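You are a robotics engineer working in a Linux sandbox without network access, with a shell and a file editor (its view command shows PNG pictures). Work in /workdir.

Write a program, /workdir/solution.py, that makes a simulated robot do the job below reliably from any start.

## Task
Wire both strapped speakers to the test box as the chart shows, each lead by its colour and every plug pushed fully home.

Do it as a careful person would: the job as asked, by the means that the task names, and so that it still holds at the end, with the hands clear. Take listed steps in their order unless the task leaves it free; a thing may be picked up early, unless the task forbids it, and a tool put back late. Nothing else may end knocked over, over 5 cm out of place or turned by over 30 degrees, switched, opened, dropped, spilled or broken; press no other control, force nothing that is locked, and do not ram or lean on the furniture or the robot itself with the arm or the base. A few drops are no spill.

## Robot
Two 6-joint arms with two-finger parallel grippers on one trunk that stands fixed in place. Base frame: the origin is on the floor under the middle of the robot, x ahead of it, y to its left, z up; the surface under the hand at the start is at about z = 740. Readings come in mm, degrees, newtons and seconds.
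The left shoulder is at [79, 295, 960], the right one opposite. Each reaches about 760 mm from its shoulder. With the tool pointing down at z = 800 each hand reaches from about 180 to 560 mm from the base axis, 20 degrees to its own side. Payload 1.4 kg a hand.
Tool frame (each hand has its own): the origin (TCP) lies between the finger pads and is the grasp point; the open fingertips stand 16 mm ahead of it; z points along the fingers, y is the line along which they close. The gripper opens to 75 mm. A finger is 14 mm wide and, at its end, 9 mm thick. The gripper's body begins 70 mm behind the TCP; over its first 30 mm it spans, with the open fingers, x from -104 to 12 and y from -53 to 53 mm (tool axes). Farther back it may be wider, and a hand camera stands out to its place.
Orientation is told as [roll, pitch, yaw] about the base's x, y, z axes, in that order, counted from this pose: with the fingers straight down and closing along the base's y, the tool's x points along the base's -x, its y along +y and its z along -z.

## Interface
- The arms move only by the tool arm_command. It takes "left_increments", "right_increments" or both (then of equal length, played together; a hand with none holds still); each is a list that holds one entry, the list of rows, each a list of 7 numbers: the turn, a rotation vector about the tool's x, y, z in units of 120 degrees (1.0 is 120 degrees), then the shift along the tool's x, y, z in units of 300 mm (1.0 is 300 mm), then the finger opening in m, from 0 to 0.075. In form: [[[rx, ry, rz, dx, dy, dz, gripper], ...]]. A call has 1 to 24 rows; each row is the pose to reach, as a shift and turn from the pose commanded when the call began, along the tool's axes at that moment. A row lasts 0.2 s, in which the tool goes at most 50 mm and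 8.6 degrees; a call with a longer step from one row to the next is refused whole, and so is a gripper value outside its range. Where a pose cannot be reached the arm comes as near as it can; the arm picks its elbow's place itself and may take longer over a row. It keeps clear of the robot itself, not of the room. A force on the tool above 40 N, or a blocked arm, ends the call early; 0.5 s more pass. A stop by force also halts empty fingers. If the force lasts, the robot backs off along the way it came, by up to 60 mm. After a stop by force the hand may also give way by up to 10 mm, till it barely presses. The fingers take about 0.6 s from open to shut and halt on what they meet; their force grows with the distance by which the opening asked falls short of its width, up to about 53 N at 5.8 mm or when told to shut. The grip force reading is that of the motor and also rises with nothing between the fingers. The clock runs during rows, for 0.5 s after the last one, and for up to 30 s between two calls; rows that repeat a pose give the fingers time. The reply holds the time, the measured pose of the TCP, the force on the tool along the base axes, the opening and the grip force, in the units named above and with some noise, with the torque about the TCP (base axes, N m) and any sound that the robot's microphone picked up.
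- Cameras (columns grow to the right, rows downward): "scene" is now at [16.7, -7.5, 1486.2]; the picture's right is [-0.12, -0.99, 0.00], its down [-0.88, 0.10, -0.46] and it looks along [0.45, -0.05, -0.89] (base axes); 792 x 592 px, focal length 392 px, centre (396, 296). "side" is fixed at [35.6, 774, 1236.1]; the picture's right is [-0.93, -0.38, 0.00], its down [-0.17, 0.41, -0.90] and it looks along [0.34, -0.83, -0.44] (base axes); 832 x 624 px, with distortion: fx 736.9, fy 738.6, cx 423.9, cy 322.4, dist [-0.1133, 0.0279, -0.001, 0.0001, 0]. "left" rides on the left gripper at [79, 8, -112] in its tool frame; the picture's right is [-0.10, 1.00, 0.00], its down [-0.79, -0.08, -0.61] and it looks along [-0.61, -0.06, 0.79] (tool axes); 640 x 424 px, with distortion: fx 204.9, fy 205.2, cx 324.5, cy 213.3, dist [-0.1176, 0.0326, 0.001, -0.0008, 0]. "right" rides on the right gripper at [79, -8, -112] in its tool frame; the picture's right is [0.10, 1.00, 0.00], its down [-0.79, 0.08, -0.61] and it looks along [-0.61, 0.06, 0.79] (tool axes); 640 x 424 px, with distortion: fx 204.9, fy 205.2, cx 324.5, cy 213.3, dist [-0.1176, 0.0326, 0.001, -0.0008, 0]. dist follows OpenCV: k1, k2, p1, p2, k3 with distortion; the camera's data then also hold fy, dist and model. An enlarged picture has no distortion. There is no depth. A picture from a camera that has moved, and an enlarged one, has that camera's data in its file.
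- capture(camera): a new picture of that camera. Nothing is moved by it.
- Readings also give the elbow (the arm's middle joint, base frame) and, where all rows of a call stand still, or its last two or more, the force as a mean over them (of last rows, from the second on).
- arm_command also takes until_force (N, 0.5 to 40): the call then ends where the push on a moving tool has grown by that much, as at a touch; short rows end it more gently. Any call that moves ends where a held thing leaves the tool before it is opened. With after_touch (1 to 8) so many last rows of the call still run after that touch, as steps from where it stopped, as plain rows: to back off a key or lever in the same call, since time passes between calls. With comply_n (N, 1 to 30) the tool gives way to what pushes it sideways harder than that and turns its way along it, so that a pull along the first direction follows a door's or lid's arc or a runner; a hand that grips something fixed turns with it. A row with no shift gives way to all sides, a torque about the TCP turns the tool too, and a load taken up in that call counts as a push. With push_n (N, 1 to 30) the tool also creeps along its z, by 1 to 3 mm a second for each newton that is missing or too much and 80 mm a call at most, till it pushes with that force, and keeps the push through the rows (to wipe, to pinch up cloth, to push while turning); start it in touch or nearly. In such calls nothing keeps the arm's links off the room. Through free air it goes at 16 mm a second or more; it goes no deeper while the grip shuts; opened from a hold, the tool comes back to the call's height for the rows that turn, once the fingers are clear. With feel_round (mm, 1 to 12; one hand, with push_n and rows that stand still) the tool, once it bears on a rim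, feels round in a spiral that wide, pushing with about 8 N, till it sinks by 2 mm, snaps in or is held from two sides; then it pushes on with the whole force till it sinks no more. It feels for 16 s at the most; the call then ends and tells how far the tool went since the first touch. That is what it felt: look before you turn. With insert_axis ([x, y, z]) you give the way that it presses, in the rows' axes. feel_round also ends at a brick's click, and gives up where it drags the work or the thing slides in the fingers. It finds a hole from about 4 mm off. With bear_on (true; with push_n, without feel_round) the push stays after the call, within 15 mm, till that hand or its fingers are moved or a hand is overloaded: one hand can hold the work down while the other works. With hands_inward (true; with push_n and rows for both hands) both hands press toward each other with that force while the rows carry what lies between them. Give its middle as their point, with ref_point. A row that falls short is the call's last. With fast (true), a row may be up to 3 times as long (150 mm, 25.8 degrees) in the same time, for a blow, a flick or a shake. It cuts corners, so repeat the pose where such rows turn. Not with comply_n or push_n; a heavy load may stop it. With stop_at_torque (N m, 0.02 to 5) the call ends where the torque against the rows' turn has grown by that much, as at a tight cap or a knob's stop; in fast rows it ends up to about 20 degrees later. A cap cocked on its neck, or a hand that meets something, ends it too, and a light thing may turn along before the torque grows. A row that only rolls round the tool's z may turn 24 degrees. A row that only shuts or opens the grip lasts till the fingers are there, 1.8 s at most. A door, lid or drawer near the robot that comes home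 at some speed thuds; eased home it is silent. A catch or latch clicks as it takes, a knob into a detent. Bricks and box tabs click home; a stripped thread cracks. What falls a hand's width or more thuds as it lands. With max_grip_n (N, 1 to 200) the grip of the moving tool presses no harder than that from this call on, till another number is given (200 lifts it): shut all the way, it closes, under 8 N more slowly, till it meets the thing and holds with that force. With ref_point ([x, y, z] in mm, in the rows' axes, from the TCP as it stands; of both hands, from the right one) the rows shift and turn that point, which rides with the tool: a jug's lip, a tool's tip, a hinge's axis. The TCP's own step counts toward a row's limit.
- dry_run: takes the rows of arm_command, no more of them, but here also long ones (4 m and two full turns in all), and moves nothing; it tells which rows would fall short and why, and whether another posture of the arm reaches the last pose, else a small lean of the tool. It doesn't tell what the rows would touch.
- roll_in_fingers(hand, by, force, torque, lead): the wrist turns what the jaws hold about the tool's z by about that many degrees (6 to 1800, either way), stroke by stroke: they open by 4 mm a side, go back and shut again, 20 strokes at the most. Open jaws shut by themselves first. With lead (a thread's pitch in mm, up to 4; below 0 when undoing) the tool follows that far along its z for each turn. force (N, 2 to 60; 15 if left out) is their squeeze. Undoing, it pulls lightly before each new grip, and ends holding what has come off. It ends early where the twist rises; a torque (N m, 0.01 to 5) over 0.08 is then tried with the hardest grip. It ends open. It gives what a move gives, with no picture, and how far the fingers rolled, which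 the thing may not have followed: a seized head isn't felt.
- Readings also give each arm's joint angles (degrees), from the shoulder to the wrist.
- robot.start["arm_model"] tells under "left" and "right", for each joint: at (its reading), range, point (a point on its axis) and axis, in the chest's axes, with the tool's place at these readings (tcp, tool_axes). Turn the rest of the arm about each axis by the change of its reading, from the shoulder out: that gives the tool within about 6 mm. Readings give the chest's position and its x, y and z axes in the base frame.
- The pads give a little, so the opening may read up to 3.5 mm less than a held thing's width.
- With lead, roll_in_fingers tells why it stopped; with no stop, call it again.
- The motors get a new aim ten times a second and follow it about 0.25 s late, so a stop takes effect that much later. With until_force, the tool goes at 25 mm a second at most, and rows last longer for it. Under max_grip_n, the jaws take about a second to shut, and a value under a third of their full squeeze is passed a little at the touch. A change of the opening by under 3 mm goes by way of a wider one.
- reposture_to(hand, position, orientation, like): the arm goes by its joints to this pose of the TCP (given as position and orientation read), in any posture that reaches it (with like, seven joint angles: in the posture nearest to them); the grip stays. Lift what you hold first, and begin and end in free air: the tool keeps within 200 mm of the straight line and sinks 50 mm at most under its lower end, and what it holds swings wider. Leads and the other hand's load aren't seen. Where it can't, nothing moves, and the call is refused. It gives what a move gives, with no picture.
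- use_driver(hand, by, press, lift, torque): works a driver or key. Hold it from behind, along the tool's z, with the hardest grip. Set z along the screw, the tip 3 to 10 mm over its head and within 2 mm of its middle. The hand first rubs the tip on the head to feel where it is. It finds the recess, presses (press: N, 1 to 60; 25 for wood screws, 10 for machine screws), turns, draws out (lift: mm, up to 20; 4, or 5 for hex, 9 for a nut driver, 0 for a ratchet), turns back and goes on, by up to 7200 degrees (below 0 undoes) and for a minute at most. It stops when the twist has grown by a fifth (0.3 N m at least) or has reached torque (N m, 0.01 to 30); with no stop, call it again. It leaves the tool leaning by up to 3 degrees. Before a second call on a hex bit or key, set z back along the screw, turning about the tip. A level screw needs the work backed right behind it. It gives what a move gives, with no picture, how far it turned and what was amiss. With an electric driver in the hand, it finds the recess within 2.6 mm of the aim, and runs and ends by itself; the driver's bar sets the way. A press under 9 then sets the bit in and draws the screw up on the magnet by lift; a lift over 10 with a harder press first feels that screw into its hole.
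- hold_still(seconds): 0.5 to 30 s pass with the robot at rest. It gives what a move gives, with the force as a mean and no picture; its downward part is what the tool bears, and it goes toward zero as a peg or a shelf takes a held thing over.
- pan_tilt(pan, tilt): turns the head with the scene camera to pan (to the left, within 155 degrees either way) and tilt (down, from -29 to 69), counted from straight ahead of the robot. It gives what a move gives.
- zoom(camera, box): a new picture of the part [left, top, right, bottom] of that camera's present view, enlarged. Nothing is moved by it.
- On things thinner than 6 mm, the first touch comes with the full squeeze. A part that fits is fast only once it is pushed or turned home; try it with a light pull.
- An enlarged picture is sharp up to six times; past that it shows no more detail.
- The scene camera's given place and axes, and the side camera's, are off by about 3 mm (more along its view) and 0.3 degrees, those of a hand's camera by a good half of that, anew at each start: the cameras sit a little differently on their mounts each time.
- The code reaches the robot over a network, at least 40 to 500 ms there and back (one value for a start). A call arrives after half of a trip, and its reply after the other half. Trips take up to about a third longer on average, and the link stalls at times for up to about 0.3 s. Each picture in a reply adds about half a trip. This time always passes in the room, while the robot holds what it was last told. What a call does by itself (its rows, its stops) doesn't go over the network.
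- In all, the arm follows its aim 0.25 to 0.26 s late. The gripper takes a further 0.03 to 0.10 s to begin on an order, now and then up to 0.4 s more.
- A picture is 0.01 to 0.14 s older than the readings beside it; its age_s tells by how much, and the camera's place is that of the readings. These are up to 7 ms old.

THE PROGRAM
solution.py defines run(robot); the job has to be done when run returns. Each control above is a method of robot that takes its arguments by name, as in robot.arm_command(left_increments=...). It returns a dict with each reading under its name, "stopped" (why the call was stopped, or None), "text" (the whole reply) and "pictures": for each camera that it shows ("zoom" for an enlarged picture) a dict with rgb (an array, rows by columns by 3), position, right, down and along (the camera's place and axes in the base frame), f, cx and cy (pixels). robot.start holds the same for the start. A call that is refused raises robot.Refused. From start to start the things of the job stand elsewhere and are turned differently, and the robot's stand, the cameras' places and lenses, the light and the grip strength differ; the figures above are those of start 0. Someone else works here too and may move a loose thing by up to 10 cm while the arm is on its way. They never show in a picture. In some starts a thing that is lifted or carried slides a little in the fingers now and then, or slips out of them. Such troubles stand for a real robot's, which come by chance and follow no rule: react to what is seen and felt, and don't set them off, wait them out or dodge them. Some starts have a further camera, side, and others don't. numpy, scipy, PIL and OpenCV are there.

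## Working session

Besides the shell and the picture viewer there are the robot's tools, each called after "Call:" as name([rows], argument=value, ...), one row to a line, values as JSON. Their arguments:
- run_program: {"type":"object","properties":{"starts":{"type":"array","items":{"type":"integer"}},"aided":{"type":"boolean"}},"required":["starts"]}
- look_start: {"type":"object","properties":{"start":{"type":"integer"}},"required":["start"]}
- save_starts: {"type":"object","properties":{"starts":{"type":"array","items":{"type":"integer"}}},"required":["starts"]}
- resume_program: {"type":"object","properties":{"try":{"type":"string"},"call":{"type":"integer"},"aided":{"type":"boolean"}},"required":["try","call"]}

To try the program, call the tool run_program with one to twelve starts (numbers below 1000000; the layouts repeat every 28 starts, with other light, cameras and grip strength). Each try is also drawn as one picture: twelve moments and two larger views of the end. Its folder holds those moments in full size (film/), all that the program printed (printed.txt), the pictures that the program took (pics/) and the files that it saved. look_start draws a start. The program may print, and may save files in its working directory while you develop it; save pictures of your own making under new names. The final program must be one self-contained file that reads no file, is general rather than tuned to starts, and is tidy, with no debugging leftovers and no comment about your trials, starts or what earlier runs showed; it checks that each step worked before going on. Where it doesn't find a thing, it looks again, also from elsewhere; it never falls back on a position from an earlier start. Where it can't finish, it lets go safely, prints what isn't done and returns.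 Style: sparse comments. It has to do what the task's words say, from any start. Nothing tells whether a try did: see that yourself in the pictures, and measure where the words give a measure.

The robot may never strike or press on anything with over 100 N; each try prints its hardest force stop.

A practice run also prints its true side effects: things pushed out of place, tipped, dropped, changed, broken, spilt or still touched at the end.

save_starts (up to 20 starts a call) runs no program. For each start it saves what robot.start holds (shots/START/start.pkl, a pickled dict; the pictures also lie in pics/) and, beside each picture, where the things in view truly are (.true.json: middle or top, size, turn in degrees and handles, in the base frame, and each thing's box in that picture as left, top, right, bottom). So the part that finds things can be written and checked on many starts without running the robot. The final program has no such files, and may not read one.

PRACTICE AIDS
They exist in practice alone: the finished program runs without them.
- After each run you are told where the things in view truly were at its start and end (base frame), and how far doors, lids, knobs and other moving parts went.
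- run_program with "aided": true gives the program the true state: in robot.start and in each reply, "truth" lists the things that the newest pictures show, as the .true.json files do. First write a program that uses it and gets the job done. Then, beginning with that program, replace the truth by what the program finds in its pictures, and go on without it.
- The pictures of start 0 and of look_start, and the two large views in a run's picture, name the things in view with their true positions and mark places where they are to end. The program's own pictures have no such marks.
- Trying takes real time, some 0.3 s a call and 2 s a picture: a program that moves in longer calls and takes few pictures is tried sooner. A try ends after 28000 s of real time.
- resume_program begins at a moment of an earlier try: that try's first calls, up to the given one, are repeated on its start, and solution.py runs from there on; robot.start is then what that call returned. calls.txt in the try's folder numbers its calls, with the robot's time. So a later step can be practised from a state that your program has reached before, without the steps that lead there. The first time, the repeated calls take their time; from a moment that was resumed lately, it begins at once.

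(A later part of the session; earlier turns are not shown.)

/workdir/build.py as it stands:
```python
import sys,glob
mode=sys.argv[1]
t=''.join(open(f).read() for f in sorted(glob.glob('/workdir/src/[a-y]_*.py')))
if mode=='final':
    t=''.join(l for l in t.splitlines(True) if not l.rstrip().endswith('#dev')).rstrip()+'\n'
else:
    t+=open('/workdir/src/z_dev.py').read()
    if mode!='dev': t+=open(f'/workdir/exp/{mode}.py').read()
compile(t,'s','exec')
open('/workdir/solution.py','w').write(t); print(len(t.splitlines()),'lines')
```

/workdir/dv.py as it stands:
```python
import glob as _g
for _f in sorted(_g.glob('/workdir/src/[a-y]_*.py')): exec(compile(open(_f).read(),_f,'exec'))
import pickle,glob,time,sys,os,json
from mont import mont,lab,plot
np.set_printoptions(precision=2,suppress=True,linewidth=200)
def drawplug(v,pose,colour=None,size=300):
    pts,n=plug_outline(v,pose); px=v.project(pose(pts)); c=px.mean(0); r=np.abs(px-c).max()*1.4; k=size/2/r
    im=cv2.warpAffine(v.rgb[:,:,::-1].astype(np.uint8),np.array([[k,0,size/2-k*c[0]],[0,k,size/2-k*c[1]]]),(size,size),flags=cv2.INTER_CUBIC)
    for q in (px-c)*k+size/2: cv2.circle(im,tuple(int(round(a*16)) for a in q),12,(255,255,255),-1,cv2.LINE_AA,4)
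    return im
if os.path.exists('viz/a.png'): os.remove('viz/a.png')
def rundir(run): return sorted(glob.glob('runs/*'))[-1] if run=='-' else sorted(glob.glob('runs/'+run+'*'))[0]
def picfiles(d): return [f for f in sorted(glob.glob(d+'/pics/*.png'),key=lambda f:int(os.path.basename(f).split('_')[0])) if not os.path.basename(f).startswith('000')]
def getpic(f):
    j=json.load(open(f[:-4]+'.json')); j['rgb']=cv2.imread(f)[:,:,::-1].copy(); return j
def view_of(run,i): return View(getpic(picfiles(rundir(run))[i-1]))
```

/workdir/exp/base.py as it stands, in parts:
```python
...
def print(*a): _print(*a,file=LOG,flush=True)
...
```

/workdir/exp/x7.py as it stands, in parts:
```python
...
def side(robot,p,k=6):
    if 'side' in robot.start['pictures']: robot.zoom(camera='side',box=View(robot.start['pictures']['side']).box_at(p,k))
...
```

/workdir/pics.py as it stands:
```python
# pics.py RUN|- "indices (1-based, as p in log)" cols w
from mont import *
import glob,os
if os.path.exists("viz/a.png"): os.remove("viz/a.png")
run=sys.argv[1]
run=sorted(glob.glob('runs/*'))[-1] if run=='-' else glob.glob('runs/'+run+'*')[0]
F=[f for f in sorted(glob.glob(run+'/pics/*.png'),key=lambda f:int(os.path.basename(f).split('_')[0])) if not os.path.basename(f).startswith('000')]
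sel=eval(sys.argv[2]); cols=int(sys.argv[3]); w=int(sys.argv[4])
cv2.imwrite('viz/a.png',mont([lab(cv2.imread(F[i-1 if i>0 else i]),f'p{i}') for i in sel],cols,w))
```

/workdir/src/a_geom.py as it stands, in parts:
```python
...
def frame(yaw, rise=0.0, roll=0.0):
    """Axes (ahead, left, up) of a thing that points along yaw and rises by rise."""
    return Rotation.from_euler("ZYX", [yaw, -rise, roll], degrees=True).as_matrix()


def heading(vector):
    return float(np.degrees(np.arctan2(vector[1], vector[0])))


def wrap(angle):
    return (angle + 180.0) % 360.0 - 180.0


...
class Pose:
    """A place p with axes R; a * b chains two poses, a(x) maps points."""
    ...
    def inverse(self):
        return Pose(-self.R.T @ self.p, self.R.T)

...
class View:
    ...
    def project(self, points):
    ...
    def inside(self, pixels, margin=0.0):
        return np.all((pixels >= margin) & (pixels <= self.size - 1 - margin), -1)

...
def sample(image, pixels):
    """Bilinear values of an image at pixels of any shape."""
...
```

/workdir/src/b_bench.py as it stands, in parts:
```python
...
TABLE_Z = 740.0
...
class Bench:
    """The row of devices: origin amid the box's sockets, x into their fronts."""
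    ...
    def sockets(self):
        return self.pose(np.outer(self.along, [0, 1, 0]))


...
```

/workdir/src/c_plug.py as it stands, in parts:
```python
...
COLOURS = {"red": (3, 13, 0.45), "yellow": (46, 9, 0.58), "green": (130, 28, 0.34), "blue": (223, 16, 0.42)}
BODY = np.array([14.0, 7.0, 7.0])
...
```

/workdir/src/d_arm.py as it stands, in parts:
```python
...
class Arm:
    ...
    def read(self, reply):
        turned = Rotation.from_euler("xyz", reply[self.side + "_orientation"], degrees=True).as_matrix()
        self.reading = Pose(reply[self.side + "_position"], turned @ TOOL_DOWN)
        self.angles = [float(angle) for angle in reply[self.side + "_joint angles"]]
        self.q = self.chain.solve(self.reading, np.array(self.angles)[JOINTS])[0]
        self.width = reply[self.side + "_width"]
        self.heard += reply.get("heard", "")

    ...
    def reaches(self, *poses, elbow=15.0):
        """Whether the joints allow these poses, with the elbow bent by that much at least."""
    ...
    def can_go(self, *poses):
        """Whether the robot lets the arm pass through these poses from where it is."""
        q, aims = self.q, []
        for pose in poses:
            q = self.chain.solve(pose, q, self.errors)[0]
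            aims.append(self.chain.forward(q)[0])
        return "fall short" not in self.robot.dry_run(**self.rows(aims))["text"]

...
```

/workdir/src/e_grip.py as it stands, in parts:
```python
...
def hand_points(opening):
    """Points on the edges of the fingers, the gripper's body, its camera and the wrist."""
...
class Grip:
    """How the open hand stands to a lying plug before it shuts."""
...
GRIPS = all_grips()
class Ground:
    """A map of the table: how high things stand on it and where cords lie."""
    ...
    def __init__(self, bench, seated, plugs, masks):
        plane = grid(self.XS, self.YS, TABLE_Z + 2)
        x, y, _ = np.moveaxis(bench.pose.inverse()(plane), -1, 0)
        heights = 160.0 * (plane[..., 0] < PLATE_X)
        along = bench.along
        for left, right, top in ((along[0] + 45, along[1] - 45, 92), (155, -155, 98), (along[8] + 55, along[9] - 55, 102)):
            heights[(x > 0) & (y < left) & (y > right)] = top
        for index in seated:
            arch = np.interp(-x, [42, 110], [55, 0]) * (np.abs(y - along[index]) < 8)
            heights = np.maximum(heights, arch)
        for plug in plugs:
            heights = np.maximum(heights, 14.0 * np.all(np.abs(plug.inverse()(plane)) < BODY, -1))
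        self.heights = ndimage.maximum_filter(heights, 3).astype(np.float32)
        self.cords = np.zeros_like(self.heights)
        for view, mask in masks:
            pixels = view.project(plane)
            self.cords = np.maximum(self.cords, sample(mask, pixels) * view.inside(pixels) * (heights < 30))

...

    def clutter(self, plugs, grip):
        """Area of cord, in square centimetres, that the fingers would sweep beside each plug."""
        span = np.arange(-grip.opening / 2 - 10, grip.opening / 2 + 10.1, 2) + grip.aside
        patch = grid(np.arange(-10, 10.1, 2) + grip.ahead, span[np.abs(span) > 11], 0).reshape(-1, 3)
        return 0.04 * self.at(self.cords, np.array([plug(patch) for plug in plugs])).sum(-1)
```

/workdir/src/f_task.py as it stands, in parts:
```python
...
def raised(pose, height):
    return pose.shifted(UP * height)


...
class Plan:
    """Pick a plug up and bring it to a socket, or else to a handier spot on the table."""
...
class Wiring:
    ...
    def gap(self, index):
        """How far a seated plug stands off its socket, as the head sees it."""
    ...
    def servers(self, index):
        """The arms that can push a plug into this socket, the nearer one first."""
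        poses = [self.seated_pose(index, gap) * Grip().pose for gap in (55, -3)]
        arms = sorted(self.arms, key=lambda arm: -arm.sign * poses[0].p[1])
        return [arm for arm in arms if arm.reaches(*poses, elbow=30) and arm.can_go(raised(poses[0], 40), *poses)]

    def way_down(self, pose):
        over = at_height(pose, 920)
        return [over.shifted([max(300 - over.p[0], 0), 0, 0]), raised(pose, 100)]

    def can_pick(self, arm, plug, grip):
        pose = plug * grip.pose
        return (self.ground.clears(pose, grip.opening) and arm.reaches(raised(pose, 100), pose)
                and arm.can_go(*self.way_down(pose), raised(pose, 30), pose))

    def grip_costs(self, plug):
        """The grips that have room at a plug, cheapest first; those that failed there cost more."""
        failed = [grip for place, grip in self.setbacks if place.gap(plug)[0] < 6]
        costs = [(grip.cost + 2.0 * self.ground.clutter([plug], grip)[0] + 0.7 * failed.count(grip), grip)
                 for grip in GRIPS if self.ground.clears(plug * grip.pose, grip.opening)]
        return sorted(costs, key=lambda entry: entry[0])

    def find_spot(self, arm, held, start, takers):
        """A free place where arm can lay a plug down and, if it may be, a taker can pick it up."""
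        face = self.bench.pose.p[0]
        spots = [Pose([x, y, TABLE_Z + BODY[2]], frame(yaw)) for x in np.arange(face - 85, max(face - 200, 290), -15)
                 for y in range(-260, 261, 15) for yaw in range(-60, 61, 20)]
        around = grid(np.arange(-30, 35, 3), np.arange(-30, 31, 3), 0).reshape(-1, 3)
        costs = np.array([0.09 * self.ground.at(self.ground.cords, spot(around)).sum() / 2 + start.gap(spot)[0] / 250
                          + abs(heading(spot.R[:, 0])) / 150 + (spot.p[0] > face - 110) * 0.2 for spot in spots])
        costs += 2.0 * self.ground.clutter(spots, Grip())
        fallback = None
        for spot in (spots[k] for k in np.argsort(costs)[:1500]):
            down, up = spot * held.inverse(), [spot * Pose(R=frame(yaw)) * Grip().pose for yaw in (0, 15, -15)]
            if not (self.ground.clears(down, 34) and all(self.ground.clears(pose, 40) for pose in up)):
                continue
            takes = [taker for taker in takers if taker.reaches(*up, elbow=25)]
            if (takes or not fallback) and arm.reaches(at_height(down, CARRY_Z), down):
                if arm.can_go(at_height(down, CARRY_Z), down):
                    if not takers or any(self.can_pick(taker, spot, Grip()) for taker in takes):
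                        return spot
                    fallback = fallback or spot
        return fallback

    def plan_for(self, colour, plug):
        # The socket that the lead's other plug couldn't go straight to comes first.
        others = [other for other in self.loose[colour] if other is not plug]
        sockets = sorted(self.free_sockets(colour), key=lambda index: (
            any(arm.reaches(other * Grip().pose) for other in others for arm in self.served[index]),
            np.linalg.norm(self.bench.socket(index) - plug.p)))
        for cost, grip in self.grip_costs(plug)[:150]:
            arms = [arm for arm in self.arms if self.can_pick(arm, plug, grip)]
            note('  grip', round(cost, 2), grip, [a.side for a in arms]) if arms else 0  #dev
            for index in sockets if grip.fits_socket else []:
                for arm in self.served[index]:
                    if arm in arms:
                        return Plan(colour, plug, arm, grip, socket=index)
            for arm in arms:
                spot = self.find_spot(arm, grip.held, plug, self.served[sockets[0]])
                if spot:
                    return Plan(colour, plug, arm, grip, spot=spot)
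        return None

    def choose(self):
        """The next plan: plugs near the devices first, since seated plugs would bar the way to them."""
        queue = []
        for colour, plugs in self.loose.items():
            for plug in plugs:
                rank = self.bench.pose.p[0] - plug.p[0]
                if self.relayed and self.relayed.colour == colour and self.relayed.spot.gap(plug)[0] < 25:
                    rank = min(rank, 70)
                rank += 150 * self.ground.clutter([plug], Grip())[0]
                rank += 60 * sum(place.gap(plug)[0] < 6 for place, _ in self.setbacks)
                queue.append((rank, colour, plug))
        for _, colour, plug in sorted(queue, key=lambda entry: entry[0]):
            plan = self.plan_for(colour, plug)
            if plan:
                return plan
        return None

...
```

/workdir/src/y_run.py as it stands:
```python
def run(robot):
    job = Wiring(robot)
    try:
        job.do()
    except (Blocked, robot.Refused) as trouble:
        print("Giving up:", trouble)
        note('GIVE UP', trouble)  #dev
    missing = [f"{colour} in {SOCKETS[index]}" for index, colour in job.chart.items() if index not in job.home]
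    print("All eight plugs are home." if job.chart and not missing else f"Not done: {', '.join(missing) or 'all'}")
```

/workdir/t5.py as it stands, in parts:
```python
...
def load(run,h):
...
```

```bash
cd /workdir; wc -l src/*; cat > t15.py <<'E'
exec(open('dv.py').read())
def note(*a): pass
def pstr(P): return '(%.0f,%.0f|%.0f)'%(*P.p[:2],heading(P.R[:,0]))
L=pickle.load(open('layouts.pkl','rb'))
class Fake:
    def __init__(s,n): s.start=pickle.load(open(f'shots/{n}/start.pkl','rb'))
    def dry_run(s,**k): return {'text':''}
B={1:(455,46),13:(455,43),17:(455,44),19:(495,-101),21:(545,46),23:(551,101),26:(544,48),3:(445,43),4:(549,45),5:(553,-60),7:(452,-51),8:(504,-59),0:(500,50)}
for n in [int(a) for a in sys.argv[1:]] or B:
    t0=time.time()
    J=Wiring(Fake(n)); J.bench=Bench(Pose([*B[n],787.5]),np.array([298,242,120,75,30,-30,-75,-120,-250,-310.]))
    J.chart={0: 'green', 1: 'red', 2: 'blue', 4: 'green', 5: 'red', 7: 'yellow', 8: 'blue', 9: 'yellow'}
    J.served={i:J.servers(i) for i in J.chart}
    J.loose={c:[Pose([p[0],p[1],747],frame(h)) for cc,p,h in L[n] if cc==c] for c in COLOURS}; J.seated=set()
    out=[]
    for k in range(20):
        J.ground=Ground(J.bench,J.seated,sum(J.loose.values(),[]),[])
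        p=J.choose()
        if not p: break
        g=p.grip; gs='' if g==Grip() else '<t%d r%d s%d o%d a%d x%d>'%(g.tilt,g.roll,g.swing,g.opening,g.aside,g.ahead)
        out.append('%s%s %s%s>%s'%(p.colour[0],pstr(p.plug),p.arm.side[0].upper(),gs,p.socket if p.spot is None else pstr(p.spot)))
        J.loose[p.colour]=[x for x in J.loose[p.colour] if x is not p.plug]
        if p.spot: J.loose[p.colour].append(p.spot); J.relayed=p
        else: J.seated.add(p.socket)
    print(n,B[n],'%.0fs'%(time.time()-t0),{i:''.join(a.side[0] for a in v) for i,v in J.served.items()},'LEFT' if len(J.seated)<8 else 'ok','\n   ','; '.join(out),flush=True)
E
timeout 550 python t15.py
```

```text
  133 src/a_geom.py
  180 src/b_bench.py
  183 src/c_plug.py
  216 src/d_arm.py
  109 src/e_grip.py
  443 src/f_task.py
    9 src/y_run.py
   44 src/z_dev.py
 1317 total
1 (455, 46) 6s {0: 'l', 1: 'l', 2: 'lr', 4: 'lr', 5: 'lr', 7: 'rl', 8: 'r', 9: 'r'} ok 
    b(379,113|-60) L>2; b(344,87|-54) L>(340,85|20); b(340,85|20) R>8; y(321,-29|85) R>7; r(289,109|-93) L>5; y(278,-25|82) R>9; g(259,44|123) R>4; r(242,99|-103) L>1; g(222,20|123) R>(340,25|0); g(340,25|0) L>0
13 (455, 43) 7s {0: 'l', 1: 'l', 2: 'lr', 4: 'lr', 5: 'lr', 7: 'rl', 8: 'r', 9: 'r'} ok 
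    b(383,47|-105) L<t23 r0 s0 o34 a0 x-2>>(340,115|0); b(340,115|0) R>8; b(340,58|-105) L>2; g(335,-104|97) R>4; y(311,-15|85) R>7; g(291,-111|99) R>(340,-110|0); g(340,-110|0) L>0; r(276,153|-100) L>1; y(268,-10|82) R>9; r(233,160|-98) L>5
17 (455, 44) 6s {0: 'l', 1: 'l', 2: 'lr', 4: 'lr', 5: 'lr', 7: 'rl', 8: 'r', 9: 'r'} ok 
    b(408,202|-97) L<t46 r0 s20 o34 a0 x-2>>(340,175|0); y(402,-29|60) R>7; b(340,175|0) R>8; b(365,207|-97) L>2; y(360,-14|59) R>9; r(297,46|-53) L>5; r(261,20|-55) L<t23 r0 s0 o34 a0 x-2>>(340,25|0); r(340,25|0) L>1; g(235,-140|83) R>4; g(209,-118|75) R<t23 r0 s0 o34 a0 x-2>>(340,-125|0); g(340,-125|0) L>0
19 (495, -101) 10s {0: 'l', 1: 'lr', 2: 'lr', 4: 'rl', 5: 'rl', 7: 'r', 8: 'r', 9: 'r'} ok 
    b(460,-58|-107) R<t0 r9 s20 o34 a0 x7>>(380,-125|0); y(459,-254|100) R<t0 r-9 s0 o34 a0 x-2>>(380,-260|0); y(380,-260|0) R>7; b(418,-45|-109) L<t23 r0 s0 o34 a0 x-2>>(380,-5|0); b(380,-5|0) L>2; y(416,-262|98) R<t46 r0 s0 o34 a0 x-2>>(380,-260|0); y(380,-260|0) R>9; b(380,-125|0) R>8; r(355,-68|-101) L>5; r(312,-59|-101) L>1; g(298,-224|57) R>4; g(261,-199|57) R<t23 r0 s0 o34 a0 x-2>>(335,-170|0); g(335,-170|0) L>0
21 (545, 46) 16s {0: 'l', 1: 'l', 2: 'l', 4: 'lr', 5: 'lr', 7: 'rl', 8: 'r', 9: 'r'} ok 
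    y(513,99|106) L<t46 r9 s180 o34 a0 x-2>>(430,70|60); y(430,70|60) R>7; y(471,85|108) R<t23 r-9 s0 o34 a0 x-2>>(430,55|0); y(430,55|0) R>9; b(452,182|-124) L<t0 r0 s0 o34 a0 x-2>>(400,160|0); b(400,160|0) L>2; r(433,103|-87) L>5; b(416,207|-123) L<t23 r0 s0 o34 a0 x-2>>(400,160|0); b(400,160|0) R>8; r(389,102|-87) L>1; g(363,-119|112) R>4; g(322,-138|115) R>(370,-140|0); g(370,-140|0) L>0
23 (551, 101) 6s {0: 'l', 1: 'l', 2: 'l', 4: 'lr', 5: 'lr', 7: 'rl', 8: 'r', 9: 'r'} ok 
    b(491,109|-78) L>2; y(450,-13|77) R>7; b(448,100|-78) L>(436,100|0); b(436,100|0) R>8; y(407,-3|77) R>9; r(390,269|-85) L>1; g(362,-82|68) R>4; r(346,266|-85) L>5; g(321,-66|68) R>(361,-65|0); g(361,-65|0) L>0
26 (544, 48) 6s {0: 'l', 1: 'l', 2: 'l', 4: 'lr', 5: 'lr', 7: 'rl', 8: 'r', 9: 'r'} ok 
    y(509,64|74) R<t46 r-9 s0 o34 a0 x-2>>(429,70|0); b(495,216|-62) L>2; y(429,70|0) R>7; y(467,75|74) R>9; b(456,196|-62) L>(414,160|0); b(414,160|0) R>8; g(354,-114|88) R<t46 r0 s0 o75 a24 x-2>>(399,-110|0); g(399,-110|0) L>0; r(351,56|-95) L>5; g(324,-116|107) R>4; r(307,61|-95) L>1
3 (445, 43) 5s {0: 'l', 1: 'l', 2: 'lr', 4: 'lr', 5: 'lr', 7: 'rl', 8: 'r', 9: 'r'} ok 
    y(382,-124|77) R>7; b(382,60|-112) L<t0 r0 s0 o34 a0 x-2>>(330,25|0); b(330,25|0) R>8; y(342,-111|74) R>9; b(342,77|-112) L>2; g(270,-78|99) R>4; g(226,-85|102) R>(330,-80|0); g(330,-80|0) L>0; r(225,157|-100) L>1; r(182,166|-101) L<t46 r-9 s0 o34 a0 x-2>>(330,160|0); r(330,160|0) L>5
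4 (549, 45) 5s {0: 'l', 1: 'l', 2: 'l', 4: 'lr', 5: 'lr', 7: 'rl', 8: 'r', 9: 'r'} ok 
    b(511,133|-97) L<t46 r9 s20 o25 a0 x-2>>(434,130|0); y(485,9|68) R>7; g(481,-134|97) R>4; b(434,130|0) R>8; b(476,141|-95) L>2; y(445,26|66) R>9; g(437,-139|97) R>(419,-140|0); g(419,-140|0) L>0; r(360,63|-118) L>5; r(321,81|-124) L>1
5 (553, -60) 7s {0: 'l', 1: 'l', 2: 'lr', 4: 'rl', 5: 'rl', 7: 'r', 8: 'r', 9: 'r'} ok 
    y(457,-154|82) R>7; b(439,-27|-120) L>2; y(413,-148|82) R>9; b(401,-5|-121) L>(393,-5|0); b(393,-5|0) R>8; g(336,-177|48) R>4; r(332,-43|-63) L>5; g(303,-148|54) R>(363,-155|0); g(363,-155|0) L>0; r(292,-62|-66) L>1
7 (452, -51) 5s {0: 'l', 1: 'l', 2: 'lr', 4: 'rl', 5: 'rl', 7: 'rl', 8: 'r', 9: 'r'} ok 
    b(373,-14|-123) L<t0 r0 s0 o34 a0 x-2>>(337,-80|0); b(337,-80|0) R>8; b(336,11|-123) L>2; y(296,-58|74) R>7; g(255,-162|88) R>4; y(253,-47|74) R>9; r(231,26|-115) L>5; g(211,-159|90) R>(337,-155|0); g(337,-155|0) L>0; r(191,45|-118) L>1
8 (504, -59) 5s {0: 'l', 1: 'l', 2: 'lr', 4: 'rl', 5: 'rl', 7: 'r', 8: 'r', 9: 'r'} ok 
    b(473,174|-60) L>2; b(441,135|-50) L>(389,160|0); b(389,160|0) R>8; y(406,-206|60) R>7; r(383,98|-93) L>1; y(369,-184|62) R>9; r(342,101|-95) L>5; g(313,-134|110) R>4; g(271,-147|107) R>(329,-140|0); g(329,-140|0) L>0
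0 (500, 50) 5s {0: 'l', 1: 'l', 2: 'l', 4: 'lr', 5: 'lr', 7: 'rl', 8: 'r', 9: 'r'} ok 
    y(437,-11|98) R<t23 r0 s0 o34 a0 x-2>>(370,-5|0); y(370,-5|0) R>7; b(427,89|-48) L>2; y(393,-16|98) R>9; b(386,65|-48) L>(370,70|0); b(370,70|0) R>8; r(291,-7|-112) L>5; g(291,-100|90) R>4; r(248,9|-107) L>1; g(247,-99|90) R>(340,-95|0); g(340,-95|0) L>0
```

```bash
cd /workdir; python - <<'E'
t=open('src/e_grip.py').read()
i=t.index("        for plug in plugs:\n"); j=t.index("    def clutter(")
t=t[:i]+'''        self.cords, self.plugs = np.zeros((2, *heights.shape), np.float32)
        for view, mask in masks:
            pixels = view.project(plane)
            self.cords = np.maximum(self.cords, sample(mask, pixels) * view.inside(pixels) * (heights < 30))
        for plug in plugs:
            self.plugs[np.all(np.abs(plug.inverse()(plane)) < BODY + 2, -1)] = 2 * BODY[2]
        self.tight = np.maximum(ndimage.maximum_filter(heights, 3), self.plugs).astype(np.float32)
        self.roomy = np.maximum(ndimage.maximum_filter(heights * 1.04, 7), self.plugs).astype(np.float32)

    def at(self, layer, points):
        return sample(layer, (points[..., 1::-1] - [self.YS[0], self.XS[0]]) / 2)

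    def clears(self, layer, pose, opening):
        points = pose(hand_points(opening))
        return np.all(points[:, 2] - TABLE_Z >= self.at(layer, points))

'''+t[j:]
open('src/e_grip.py','w').write(t)
t=open('src/f_task.py').read()
i=t.index("    def can_pick("); j=t.index("    def find_spot(")
t=t[:i]+'''    def can_pick(self, arm, plug, grip):
        pose = plug * grip.pose
        return arm.reaches(raised(pose, 100), pose) and arm.can_go(*self.way_down(pose), raised(pose, 30), pose)

    def ways_to_grip(self, plug):
        """The arms and grips that have room at a plug, best first; those that failed there come later."""
        ground, ways = self.ground, []
        failed = [grip for place, grip in self.setbacks if place.gap(plug)[0] < 6]
        for grip in GRIPS:
            pose = plug * grip.pose
            if ground.clears(ground.tight, pose, grip.opening):
                cost = grip.cost + 2.0 * ground.clutter([plug], grip)[0] + 0.7 * failed.count(grip)
                cost += 0.8 * (not ground.clears(ground.roomy, pose, grip.opening))
                yaw = wrap(heading(plug.R[:, 0]) + grip.swing)
                ways += [(cost + max(arm.sign * yaw - 20, 0) / 100, arm, grip) for arm in self.arms]
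        return sorted(ways, key=lambda way: way[0])

'''+t[j:]
t=t.replace("            if not (self.ground.clears(down, 34) and all(self.ground.clears(pose, 40) for pose in up)):","            if not all(self.ground.clears(self.ground.roomy, pose, 34) for pose in (down, *up)):")
i=t.index("        for cost, grip in self.grip_costs(plug)"); j=t.index("    def choose(")
t=t[:i]+'''        for cost, arm, grip in self.ways_to_grip(plug)[:300]:
            if not self.can_pick(arm, plug, grip):
                continue
            note('  way', round(cost, 2), grip, arm.side)  #dev
            for index in sockets if grip.fits_socket else []:
                for server in self.served[index]:
                    if server is arm or self.can_pick(server, plug, grip):
                        return Plan(colour, plug, server, grip, socket=index)
            spot = self.find_spot(arm, grip.held, plug, self.served[sockets[0]])
            if spot:
                return Plan(colour, plug, arm, grip, spot=spot)
        return None

'''+t[j:]
t=t.replace('''                rank += 150 * self.ground.clutter([plug], Grip())[0]
''','''                rank += 150 * self.ground.clutter([plug], Grip())[0]
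                rank += 60 * (not self.ground.clears(self.ground.plugs, plug * Grip().pose, Grip.opening))
''')
open('src/f_task.py','w').write(t)
E
timeout 550 python t15.py 19 21 26 4 3 8; python build.py dev
```

```text
19 (495, -101) 34s {0: 'l', 1: 'lr', 2: 'lr', 4: 'rl', 5: 'rl', 7: 'r', 8: 'r', 9: 'r'} ok 
    b(460,-58|-107) R<t46 r-9 s180 o34 a0 x-2>>(380,-20|-60); y(459,-254|100) R<t0 r-9 s0 o34 a0 x-2>>(380,-260|0); y(380,-260|0) R>7; b(418,-45|-109) L<t23 r0 s0 o34 a0 x-9>>(365,-5|0); b(365,-5|0) R>8; b(380,-20|-60) L>2; y(416,-262|98) R<t46 r0 s0 o34 a0 x-2>>(380,-260|0); y(380,-260|0) R>9; r(355,-68|-101) L>5; r(312,-59|-101) L>1; g(298,-224|57) R>4; g(261,-199|57) R<t23 r0 s0 o34 a0 x-2>>(335,-170|0); g(335,-170|0) L>0
21 (545, 46) 19s {0: 'l', 1: 'l', 2: 'l', 4: 'lr', 5: 'lr', 7: 'rl', 8: 'r', 9: 'r'} ok 
    y(513,99|106) L<t46 r9 s180 o34 a0 x7>>(430,70|60); y(430,70|60) R>7; y(471,85|108) R<t23 r-9 s0 o34 a0 x-2>>(430,55|0); y(430,55|0) R>9; b(452,182|-124) L<t0 r0 s0 o34 a0 x-2>>(400,160|0); b(400,160|0) L>2; r(433,103|-87) L>5; b(416,207|-123) L<t23 r0 s0 o34 a0 x-2>>(415,160|0); b(415,160|0) R>8; r(389,102|-87) L>1; g(363,-119|112) R>4; g(322,-138|115) R>(370,-140|0); g(370,-140|0) L>0
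26 (544, 48) 11s {0: 'l', 1: 'l', 2: 'l', 4: 'lr', 5: 'lr', 7: 'rl', 8: 'r', 9: 'r'} ok 
    y(509,64|74) R<t46 r-9 s0 o34 a0 x-2>>(429,70|0); b(495,216|-62) L>2; y(429,70|0) R>7; y(467,75|74) R>9; b(456,196|-62) L>(414,160|0); b(414,160|0) R>8; r(351,56|-95) L>5; r(307,61|-95) L>1; g(354,-114|88) R<t46 r0 s0 o75 a24 x-2>>(399,-110|0); g(399,-110|0) L>0; g(324,-116|107) R>4
4 (549, 45) 8s {0: 'l', 1: 'l', 2: 'l', 4: 'lr', 5: 'lr', 7: 'rl', 8: 'r', 9: 'r'} ok 
    y(485,9|68) R>7; g(481,-134|97) R<t23 r0 s0 o34 a0 x-2>>(419,-140|0); g(419,-140|0) L>0; g(437,-139|97) R>4; b(511,133|-97) L<t46 r9 s20 o25 a0 x-2>>(434,130|0); b(434,130|0) R>8; b(476,141|-95) L>2; y(445,26|66) R>9; r(360,63|-118) L>5; r(321,81|-124) L>1
3 (445, 43) 9s {0: 'l', 1: 'l', 2: 'lr', 4: 'lr', 5: 'lr', 7: 'rl', 8: 'r', 9: 'r'} ok 
    y(382,-124|77) R>7; b(382,60|-112) L<t0 r0 s0 o34 a0 x-2>>(330,55|60); b(330,55|60) R>8; y(342,-111|74) R>9; b(342,77|-112) L>2; g(270,-78|99) R>4; g(226,-85|102) R>(330,-65|-40); g(330,-65|-40) L>0; r(225,157|-100) L>1; r(182,166|-101) L<t46 r-9 s0 o34 a0 x-2>>(330,160|40); r(330,160|40) L>5
8 (504, -59) 9s {0: 'l', 1: 'l', 2: 'lr', 4: 'rl', 5: 'rl', 7: 'r', 8: 'r', 9: 'r'} ok 
    b(473,174|-60) L<t46 r0 s0 o25 a0 x-9>>2; b(441,135|-50) L>(389,160|0); b(389,160|0) R>8; y(406,-206|60) R>7; r(383,98|-93) L>1; y(369,-184|62) R>9; r(342,101|-95) L>5; g(313,-134|110) R>4; g(271,-147|107) R>(344,-140|0); g(344,-140|0) L>0
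1324 lines
```

Call:
run_program(starts=[0,4,26])

```text
start 0: the program ran to its end; ended at 923 s after 646 calls; force stops 7, the hardest at 40 N; side effects: none; picture: runs/018_start0/film.png
truly, at the start (base frame, mm): green audio lead middle [266.0, -272.0, 743.0]; green audio plug middle [247.0, -99.0, 747.0], turned -56.0 degrees; green audio plug middle [291.0, -100.0, 747.0], turned -56.0 degrees; blue audio lead middle [297.0, 210.0, 744.0]; blue audio plug middle [386.0, 65.0, 747.0], turned -49.0 degrees; blue audio plug middle [427.0, 89.0, 747.0], turned 110.0 degrees; red power lead middle [336.0, 157.0, 744.0]; red power plug middle [248.0, 9.0, 747.0], turned -59.0 degrees; red power plug middle [291.0, -7.0, 747.0], turned 173.0 degrees; yellow power lead middle [435.0, -183.0, 743.0]; yellow power plug middle [393.0, -16.0, 747.0], turned 111.0 degrees; yellow power plug middle [437.0, -11.0, 747.0], turned 142.0 degrees
truly, at the end (base frame, mm): green audio lead middle [411.0, 115.0, 774.0]; green audio plug middle [488.0, 342.0, 788.0], turned -89.0 degrees; green audio plug middle [487.0, 75.0, 788.0], turned -32.0 degrees; blue audio lead middle [384.0, 7.0, 770.0]; blue audio plug middle [486.0, -205.0, 788.0], turned 93.0 degrees; blue audio plug middle [488.0, 165.0, 788.0], turned -119.0 degrees; red power lead middle [325.0, 106.0, 744.0]; red power plug middle [412.0, -31.0, 748.0], turned -76.0 degrees; red power plug middle [432.0, -29.0, 747.0], turned 123.0 degrees; yellow power lead middle [395.0, -78.0, 773.0]; yellow power plug middle [485.0, -264.0, 788.0], turned 55.0 degrees; yellow power plug middle [485.0, -75.0, 788.0], turned -5.0 degrees
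Trying again: the right arm was stopped: stopped in row 2 (right hand): the force on the tool passed its limit at 40 N (the readings are from after the stop); the commanded pose is now the measured one
Trying again: the fingers shut to 17.0 mm, not on the green plug
Trying again: the fingers shut to 2.8 mm, not on the red plug
Trying again: the red plug isn't where it was
Trying again: the fingers shut to 19.0 mm, not on the green plug
Trying again: the fingers shut to 19.4 mm, not on the green plug
Trying again: the fingers shut to 23.8 mm, not on the green plug
Trying again: the fingers shut to 26.0 mm, not on the green plug
Trying again: the red plug isn't where it was
Trying again: the left arm was stopped: out of reach
Trying again: the left arm was stopped: stopped in row 12 (left hand): the arm was blocked; the commanded pose is now the measured one
Trying again: the red plug isn't where it was
Not done: red in teal DC IN, red in 5 V

start 4: the program ran to its end; ended at 586 s after 450 calls; force stops 1, the hardest at 40 N; side effects: none; picture: runs/018_start4/film.png
truly, at the start (base frame, mm): green audio lead middle [480.0, -307.0, 743.0]; green audio plug middle [437.0, -139.0, 747.0], turned 93.0 degrees; green audio plug middle [481.0, -134.0, 747.0], turned -21.0 degrees; blue audio lead middle [510.0, 309.0, 743.0]; blue audio plug middle [476.0, 141.0, 747.0], turned 102.0 degrees; blue audio plug middle [511.0, 133.0, 747.0], turned 85.0 degrees; red power lead middle [431.0, 216.0, 744.0]; red power plug middle [321.0, 81.0, 747.0], turned 61.0 degrees; red power plug middle [360.0, 63.0, 747.0], turned 148.0 degrees; yellow power lead middle [405.0, -139.0, 744.0]; yellow power plug middle [445.0, 26.0, 747.0], turned 65.0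 degrees; yellow power plug middle [485.0, 9.0, 747.0], turned 83.0 degrees
truly, at the end (base frame, mm): green audio lead middle [371.0, -19.0, 750.0]; green audio plug middle [454.0, -112.0, 747.0], turned -163.0 degrees; green audio plug middle [535.0, 75.0, 788.0], turned 6.0 degrees; blue audio lead middle [493.0, 10.0, 783.0]; blue audio plug middle [538.0, 165.0, 788.0], turned -141.0 degrees; blue audio plug middle [538.0, -205.0, 788.0], turned 104.0 degrees; red power lead middle [473.0, 205.0, 763.0]; red power plug middle [536.0, 287.0, 788.0], turned 18.0 degrees; red power plug middle [534.0, 15.0, 787.0], turned -155.0 degrees; yellow power lead middle [430.0, -114.0, 768.0]; yellow power plug middle [536.0, -265.0, 788.0], turned 86.0 degrees; yellow power plug middle [536.0, -75.0, 788.0], turned 43.0 degrees; radio module middle [25.0, 730.0, 760.0], turned 0.0 degrees
Trying again: the green plug isn't where it was
Not done: green in teal AUX

start 26: the program ran to its end; ended at 821 s after 591 calls; force stops 1, the hardest at 40 N; side effects: none; picture: runs/018_start26/film.png
truly, at the start (base frame, mm): green audio lead middle [382.0, -279.0, 743.0]; green audio plug middle [324.0, -116.0, 747.0], turned 101.0 degrees; green audio plug middle [354.0, -114.0, 747.0], turned -62.0 degrees; blue audio lead middle [397.0, 360.0, 743.0]; blue audio plug middle [456.0, 196.0, 747.0], turned -54.0 degrees; blue audio plug middle [495.0, 216.0, 747.0], turned 119.0 degrees; red power lead middle [344.0, 228.0, 743.0]; red power plug middle [307.0, 61.0, 747.0], turned -54.0 degrees; red power plug middle [351.0, 56.0, 747.0], turned 84.0 degrees; yellow power lead middle [442.0, -94.0, 743.0]; yellow power plug middle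 [467.0, 75.0, 747.0], turned -135.0 degrees; yellow power plug middle [509.0, 64.0, 747.0], turned 82.0 degrees
truly, at the end (base frame, mm): green audio lead middle [312.0, 10.0, 669.0]; green audio plug middle [253.0, -12.0, 403.0], turned -71.0 degrees; green audio plug middle [537.0, 75.0, 788.0], turned -89.0 degrees; blue audio lead middle [436.0, 307.0, 750.0]; blue audio plug middle [455.0, 194.0, 747.0], turned 51.0 degrees; blue audio plug middle [538.0, 165.0, 788.0], turned 80.0 degrees; red power lead middle [447.0, 193.0, 766.0]; red power plug middle [536.0, 287.0, 788.0], turned 23.0 degrees; red power plug middle [536.0, 15.0, 788.0], turned -98.0 degrees; yellow power lead middle [398.0, -169.0, 758.0]; yellow power plug middle [536.0, -265.0, 788.0], turned 161.0 degrees; yellow power plug middle [535.0, -75.0, 788.0], turned -171.0 degrees; radio module middle [25.0, 730.0, 760.0], turned 0.0 degrees
Trying again: the yellow plug has shifted in the fingers
Trying again: the fingers shut to 25.9 mm, not on the green plug
Trying again: the fingers shut to 26.0 mm, not on the green plug
Trying again: the fingers shut to 26.1 mm, not on the green plug
Trying again: the fingers shut to 0.0 mm, not on the green plug
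Trying again: the fingers shut to 26.0 mm, not on the green plug
Trying again: the fingers shut to 26.4 mm, not on the green plug
Trying again: the fingers shut to 0.3 mm, not on the green plug
Trying again: the fingers shut to 26.2 mm, not on the green plug
Trying again: the green plug isn't where it was
Trying again: the green plug isn't where it was
Trying again: the fingers shut to 26.3 mm, not on the green plug
Not done: green in teal AUX, blue in black AUX, yellow in black DC IN
```

```bash
cd /workdir
cat > sumlog.py <<'E'
import sys,glob,re
pat=sys.argv[1]; keys=sys.argv[2].split(',') if len(sys.argv)>2 else ['PLAN','TROUBLE','GAP','SLID','END','GIVE','Traceback','Error','REFUSED']
for d in sorted(glob.glob('/workdir/runs/'+pat+'*')):
    print('==',d)
    for l in open(d+'/log.txt'):
        if any(k in l for k in keys):
            l=l.rstrip().replace('Grip(tilt=46, roll=0, swing=0, opening=34, aside=0, ahead=-9)','plain')
            l=re.sub(r'Grip\(tilt=(\S+), roll=(\S+), swing=(\S+), opening=(\S+), aside=(\S+), ahead=(\S+)\)',r'<t\1 r\2 s\3 o\4 a\5 x\6>',l)
            l=re.sub(r' +',' ',l).replace('[ ','[').replace(' ]',']').replace('. ',' ').replace('.]',']')
            if 'PLAN' in l: l=re.sub(r' 747\] ypr\[(\S+) \S+ \S+\]',r'|\1]',l).replace(' None','')
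            print(l[:int(sys.argv[3]) if len(sys.argv)>3 else 150])
E
python sumlog.py 018_start0 PLAN,TROUBLE,GAP,SLID,END,SURVEY; python sumlog.py 018_start4 PLAN,TROUBLE,GAP,SLID,END,SURVEY
```

```text
== /workdir/runs/018_start0
[48 p16] SURVEY seated [] home [] r(290,-2|-113) r(247,14|-107) y(392,-11|97) y(436,-6|97) g(291,-97|89) g(247,-96|89) b(425,96|-50) b(384,73|-50)
[49 p16] PLAN blue [425.2 96.4|-50.4] left plain 2
[85 p26] SURVEY seated [2] home [2] r(290,-2|-112) r(247,14|-107) y(392,-11|97) y(436,-6|97) g(291,-97|89) g(247,-96|89) b(377,73|-52)
[88 p26] PLAN yellow [435.8 -6.2|97] right <t23 r0 s0 o34 a0 x-2> [339.8 -5|0]
[110 p33] SURVEY seated [2] home [2] r(290,-2|-112) r(247,14|-107) y(340,-8|30) y(392,-2|54) g(247,-96|89) g(291,-97|89) b(377,73|-52)
[111 p33] PLAN yellow [339.9 -8.4|30.3] right plain 7
[147 p44] SURVEY seated [2, 7] home [2, 7] r(291,-2|-112) r(247,14|-107) y(392,-2|54) g(291,-97|89) g(247,-96|89) b(377,73|-52)
[148 p44] PLAN yellow [391.7 -2.1|54] right plain 9
[186 p56] SURVEY seated [2, 7, 9] home [2, 7, 9] r(290,-2|-112) r(247,14|-107) g(289,-98|80) g(247,-96|89) b(377,73|-51)
[189 p56] PLAN blue [377.3 72.9|-51.4] left plain [369.8 25|0]
[207 p61] SURVEY seated [2, 7, 9] home [2, 7, 9] r(290,-2|-113) r(245,13|-99) g(289,-99|80) g(247,-96|89) b(377,21|-24)
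[209 p61] PLAN blue [377.4 21.4|-24.1] right plain 8
[233 p71] SLID [0.2 -0.2 -1.9] ypr[0.4 -9.9 -0.4] 0.71
[253 p73] SURVEY seated [2, 7, 8, 9] home [2, 7, 8, 9] r(268,-43|-112) r(292,-13|-124) g(289,-98|80) g(247,-96|89)
[254 p73] PLAN green [289.3 -98.5|80.5] right plain 4
[292 p83] SURVEY seated [2, 4, 7, 8, 9] home [2, 4, 7, 8, 9] r(272,-46|-108) r(295,-15|-125) g(244,-91|64)
[295 p83] PLAN green [243.8 -91.3|63.5] right <t23 r0 s0 o34 a0 x-2> [339.8 -20|-20]
[303 p85] TROUBLE the right arm was stopped: stopped in row 2 (right hand): the force on the tool passed its limit at 40 N (the readings are from afte
[309 p87] SURVEY seated [2, 4, 7, 8, 9] home [2, 4, 7, 8, 9] r(272,-46|-108) r(295,-15|-125) g(244,-91|64)
[312 p87] PLAN green [243.8 -91.2|63.5] right <t23 r0 s0 o34 a0 x-9> [339.8 -20|-20]
[326 p92] TROUBLE the fingers shut to 17.0 mm, not on the green plug
[332 p94] SURVEY seated [2, 4, 7, 8, 9] home [2, 4, 7, 8, 9] r(272,-46|-108) r(295,-15|-125) g(243,-90|63)
[335 p94] PLAN red [295.2 -14.9|-124.6] left <t46 r0 s0 o34 a0 x7> [339.8 -20|-20]
[358 p101] SURVEY seated [2, 4, 7, 8, 9] home [2, 4, 7, 8, 9] r(384,-53|-40) r(356,-17|-23) g(242,-90|63)
[359 p101] PLAN red [356.2 -16.6|-22.5] left plain 5
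[373 p106] TROUBLE the fingers shut to 2.8 mm, not on the red plug
[379 p108] SURVEY seated [2, 4, 7, 8, 9] home [2, 4, 7, 8, 9] r(385,-51|-68) r(397,-21|-24) g(241,-90|62)
[382 p108] PLAN red [384.6 -50.9|-67.5] left <t46 r0 s0 o25 a0 x7> [369.8 55|0]
[386 p110] TROUBLE the red plug isn't where it was
[392 p112] SURVEY seated [2, 4, 7, 8, 9] home [2, 4, 7, 8, 9] r(385,-51|-68) r(397,-21|-24) g(241,-90|62)
[396 p112] PLAN green [241.3 -89.6|61.9] right <t0 r0 s0 o34 a0 x-2> [309.8 -110|-60]
[408 p117] TROUBLE the fingers shut to 19.0 mm, not on the green plug
[414 p119] SURVEY seated [2, 4, 7, 8, 9] home [2, 4, 7, 8, 9] r(385,-50|-67) r(397,-21|-23) g(239,-88|63)
[417 p119] PLAN green [239.2 -88|62.7] right <t23 r0 s0 o25 a0 x-2> [309.8 -110|-60]
[431 p124] TROUBLE the fingers shut to 19.4 mm, not on the green plug
[437 p126] SURVEY seated [2, 4, 7, 8, 9] home [2, 4, 7, 8, 9] r(384,-51|-67) r(396,-21|-24) g(238,-87|64)
[440 p126] PLAN green [237.9 -86.9|64] right <t23 r0 s0 o34 a0 x-2> [309.8 -110|-60]
[453 p131] TROUBLE the fingers shut to 23.8 mm, not on the green plug
[459 p133] SURVEY seated [2, 4, 7, 8, 9] home [2, 4, 7, 8, 9] r(384,-51|-67) r(396,-21|-24) g(236,-86|64)
[462 p133] PLAN green [236.3 -85.9|64.1] right <t23 r0 s0 o34 a0 x-9> [309.8 -110|-60]
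[475 p138] TROUBLE the fingers shut to 26.0 mm, not on the green plug
[481 p140] SURVEY seated [2, 4, 7, 8, 9] home [2, 4, 7, 8, 9] r(384,-51|-67) r(396,-21|-24) g(236,-85|64)
[484 p140] PLAN red [384.1 -50.9|-66.6] left <t46 r9 s0 o25 a0 x-2> [369.8 55|0]
[488 p142] TROUBLE the red plug isn't where it was
[494 p144] SURVEY seated [2, 4, 7, 8, 9] home [2, 4, 7, 8, 9] r(384,-51|-67) r(396,-21|-24) g(236,-85|64)
[498 p144] PLAN green [235.6 -85.2|64.3] right <t0 r0 s0 o34 a0 x-2> [309.8 -110|-60]
[520 p151] SURVEY seated [2, 4, 7, 8, 9] home [2, 4, 7, 8, 9] r(384,-51|-67) r(396,-21|-24) g(319,-72|-18)
[523 p151] PLAN green [319.3 -72.5|-18.2] left <t46 r0 s0 o34 a0 x7> [369.8 55|0]
[526 p152] TROUBLE the left arm was stopped: out of reach
[532 p154] SURVEY seated [2, 4, 7, 8, 9] home [2, 4, 7, 8, 9] r(384,-51|-67) r(396,-21|-24) g(319,-72|-18)
[535 p154] PLAN green [319.3 -72.4|-18.3] left <t23 r0 s0 o34 a0 x7> [369.8 55|0]
[550 p158] TROUBLE the left arm was stopped: stopped in row 12 (left hand): the arm was blocked; the commanded pose is now the measured one
[563 p160] SURVEY seated [2, 4, 7, 8, 9] home [2, 4, 7, 8, 9] r(401,-38|-79) r(423,-33|-53) g(374,59|16)
[566 p160] PLAN green [373.6 59.3|15.9] left <t46 r0 s0 o34 a0 x7> [369.8 190|0]
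[588 p167] SURVEY seated [2, 4, 7, 8, 9] home [2, 4, 7, 8, 9] r(423,-33|-53) r(411,-23|152) g(370,183|47)
[590 p167] PLAN green [369.7 183.2|46.8] left plain 0
[625 p177] SURVEY seated [0, 2, 4, 7, 8, 9] home [0, 2, 4, 7, 8, 9] r(407,-33|-84)
[626 p177] PLAN red [406.7 -32.9|-84.2] left <t46 r0 s0 o25 a0 x-9> 5
[630 p179] TROUBLE the red plug isn't where it was
[636 p181] SURVEY seated [0, 2, 4, 7, 8, 9] home [0, 2, 4, 7, 8, 9]
[646 p185] SURVEY seated [0, 2, 4, 7, 8, 9] home [0, 2, 4, 7, 8, 9]
[646 p185] END real 1478 cpu 113 sim 922.9
== /workdir/runs/018_start4
[48 p16] SURVEY seated [] home [] r(320,81|-124) r(359,63|-119) y(443,26|65) y(484,9|66) g(436,-140|97) g(480,-135|98) b(475,143|-94) b(510,136|-98)
[49 p16] PLAN yellow [484 8.8|65.6] right plain 7
[89 p28] SURVEY seated [7] home [7] r(320,81|-124) r(359,63|-118) y(443,26|66) g(480,-135|98) g(436,-140|97) b(475,144|-94) b(510,136|-98)
[92 p28] PLAN green [480.1 -135.1|97.7] right <t23 r0 s0 o34 a0 x-9> [434 -80|-20]
[110 p33] SURVEY seated [7] home [7] r(320,81|-124) r(359,63|-118) y(443,26|66) g(414,-89|69) g(433,-133|63) b(475,144|-94) b(510,136|-98)
[111 p33] PLAN blue [475.4 143.6|-94.4] left plain 2
[149 p44] SURVEY seated [2, 7] home [2, 7] r(320,81|-124) r(359,63|-118) y(443,26|66) g(414,-89|69) g(433,-133|63) b(510,136|-97)
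[152 p44] PLAN blue [510.5 135.6|-97.4] left <t0 r9 s0 o34 a0 x7> [419 85|0]
[174 p51] SURVEY seated [2, 7] home [2, 7] r(320,81|-124) r(359,63|-119) y(443,26|66) g(414,-89|69) g(433,-133|63) b(422,84|-25)
[176 p51] PLAN blue [421.7 84|-24.6] right plain 8
[196 p59] SLID [2.3 2.5 -1.4] ypr[1.8 -8.8 1.1] 0.75
[215 p61] SURVEY seated [2, 7, 8] home [2, 7, 8] r(320,81|-124) r(359,63|-119) y(443,26|66) g(414,-89|68) g(433,-133|63)
[216 p61] PLAN yellow [443.5 25.8|65.5] right plain 9
[255 p73] SURVEY seated [2, 7, 8, 9] home [2, 7, 8, 9] r(320,81|-124) r(359,63|-119) g(414,-89|71) g(433,-133|60)
[256 p73] PLAN red [358.9 63|-118.8] left plain 5
[294 p83] SURVEY seated [2, 5, 7, 8, 9] home [2, 5, 7, 8, 9] r(317,79|-112) g(414,-89|71) g(433,-133|60)
[295 p83] PLAN red [316.9 78.8|-112.1] left plain 1
[337 p95] SURVEY seated [1, 2, 5, 7, 8, 9] home [1, 2, 5, 7, 8, 9] g(414,-89|71) g(433,-133|60)
[338 p95] PLAN green [433.4 -132.8|59.7] right <t46 r0 s0 o25 a0 x-9> 4
[342 p97] TROUBLE the green plug isn't where it was
[348 p99] SURVEY seated [1, 2, 5, 7, 8, 9] home [1, 2, 5, 7, 8, 9] g(414,-89|71) g(433,-133|60)
[351 p99] PLAN green [414.4 -88.6|70.9] right <t46 r0 s0 o25 a0 x7> [359 -125|0]
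[368 p104] SURVEY seated [1, 2, 5, 7, 8, 9] home [1, 2, 5, 7, 8, 9] g(361,-120|25)
[370 p104] PLAN green [361.2 -120.2|24.6] right plain 4
[413 p116] SURVEY seated [1, 2, 4, 5, 7, 8, 9] home [1, 2, 5, 7, 8, 9] g(451,-110|-63)
[414 p117] GAP 4 [-3.3 -0 0] ypr[1.8 -0.9 3] 0.97
[440 p124] SURVEY seated [1, 2, 4, 5, 7, 8, 9] home [1, 2, 4, 5, 7, 8, 9]
[450 p128] SURVEY seated [1, 2, 4, 5, 7, 8, 9] home [1, 2, 4, 5, 7, 8, 9]
[450 p128] END real 1067 cpu 76 sim 586.3
```

View /workdir/runs/018_start0/film.png

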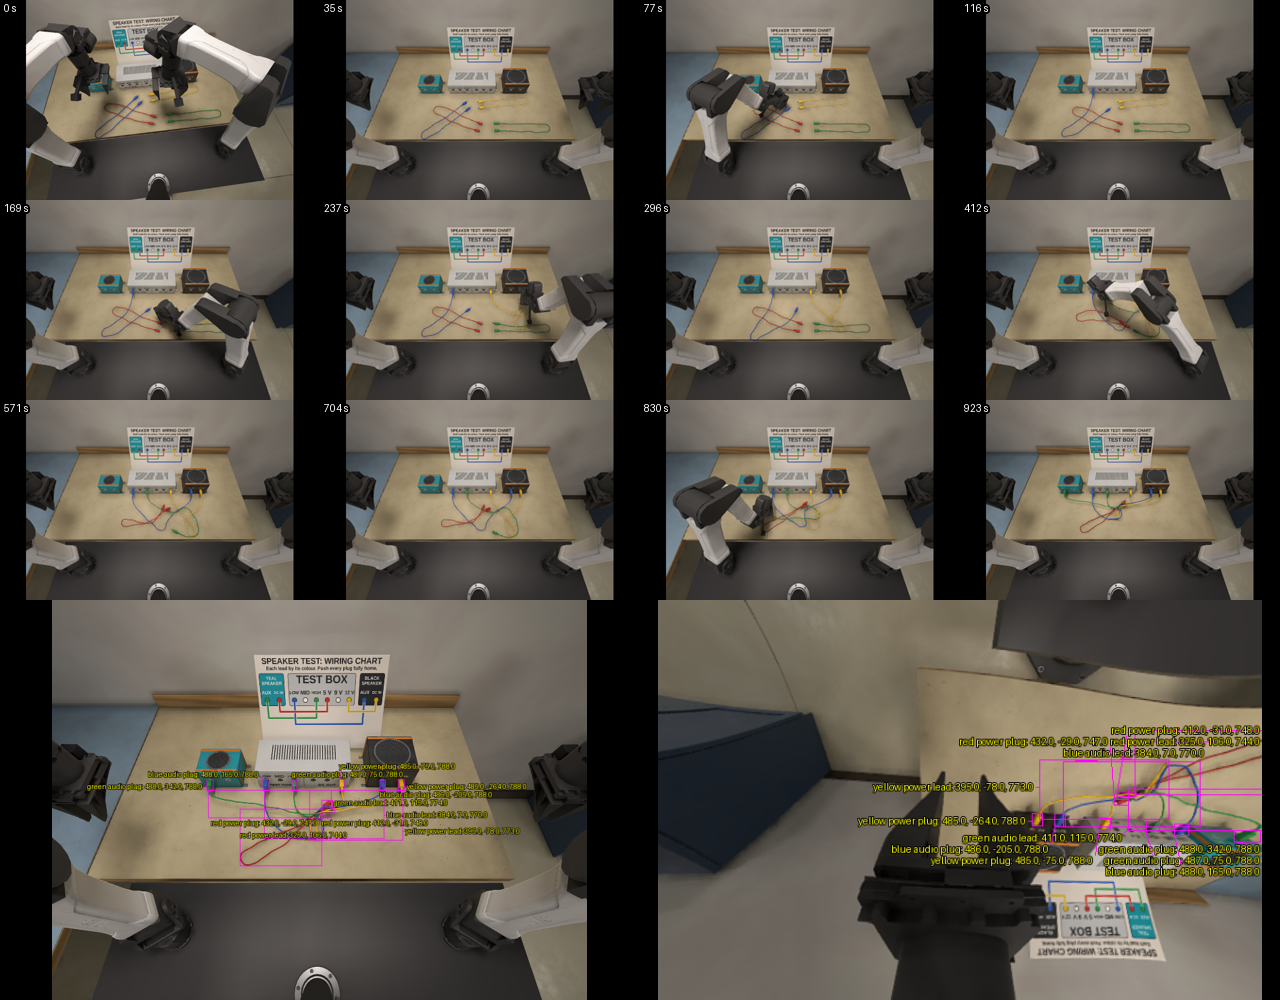

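```bash
cd /workdir; python pics.py 018_start0 "[60,61,72,73,82,83,100,101,176,177]" 4 480
```

```text
(no output)
```

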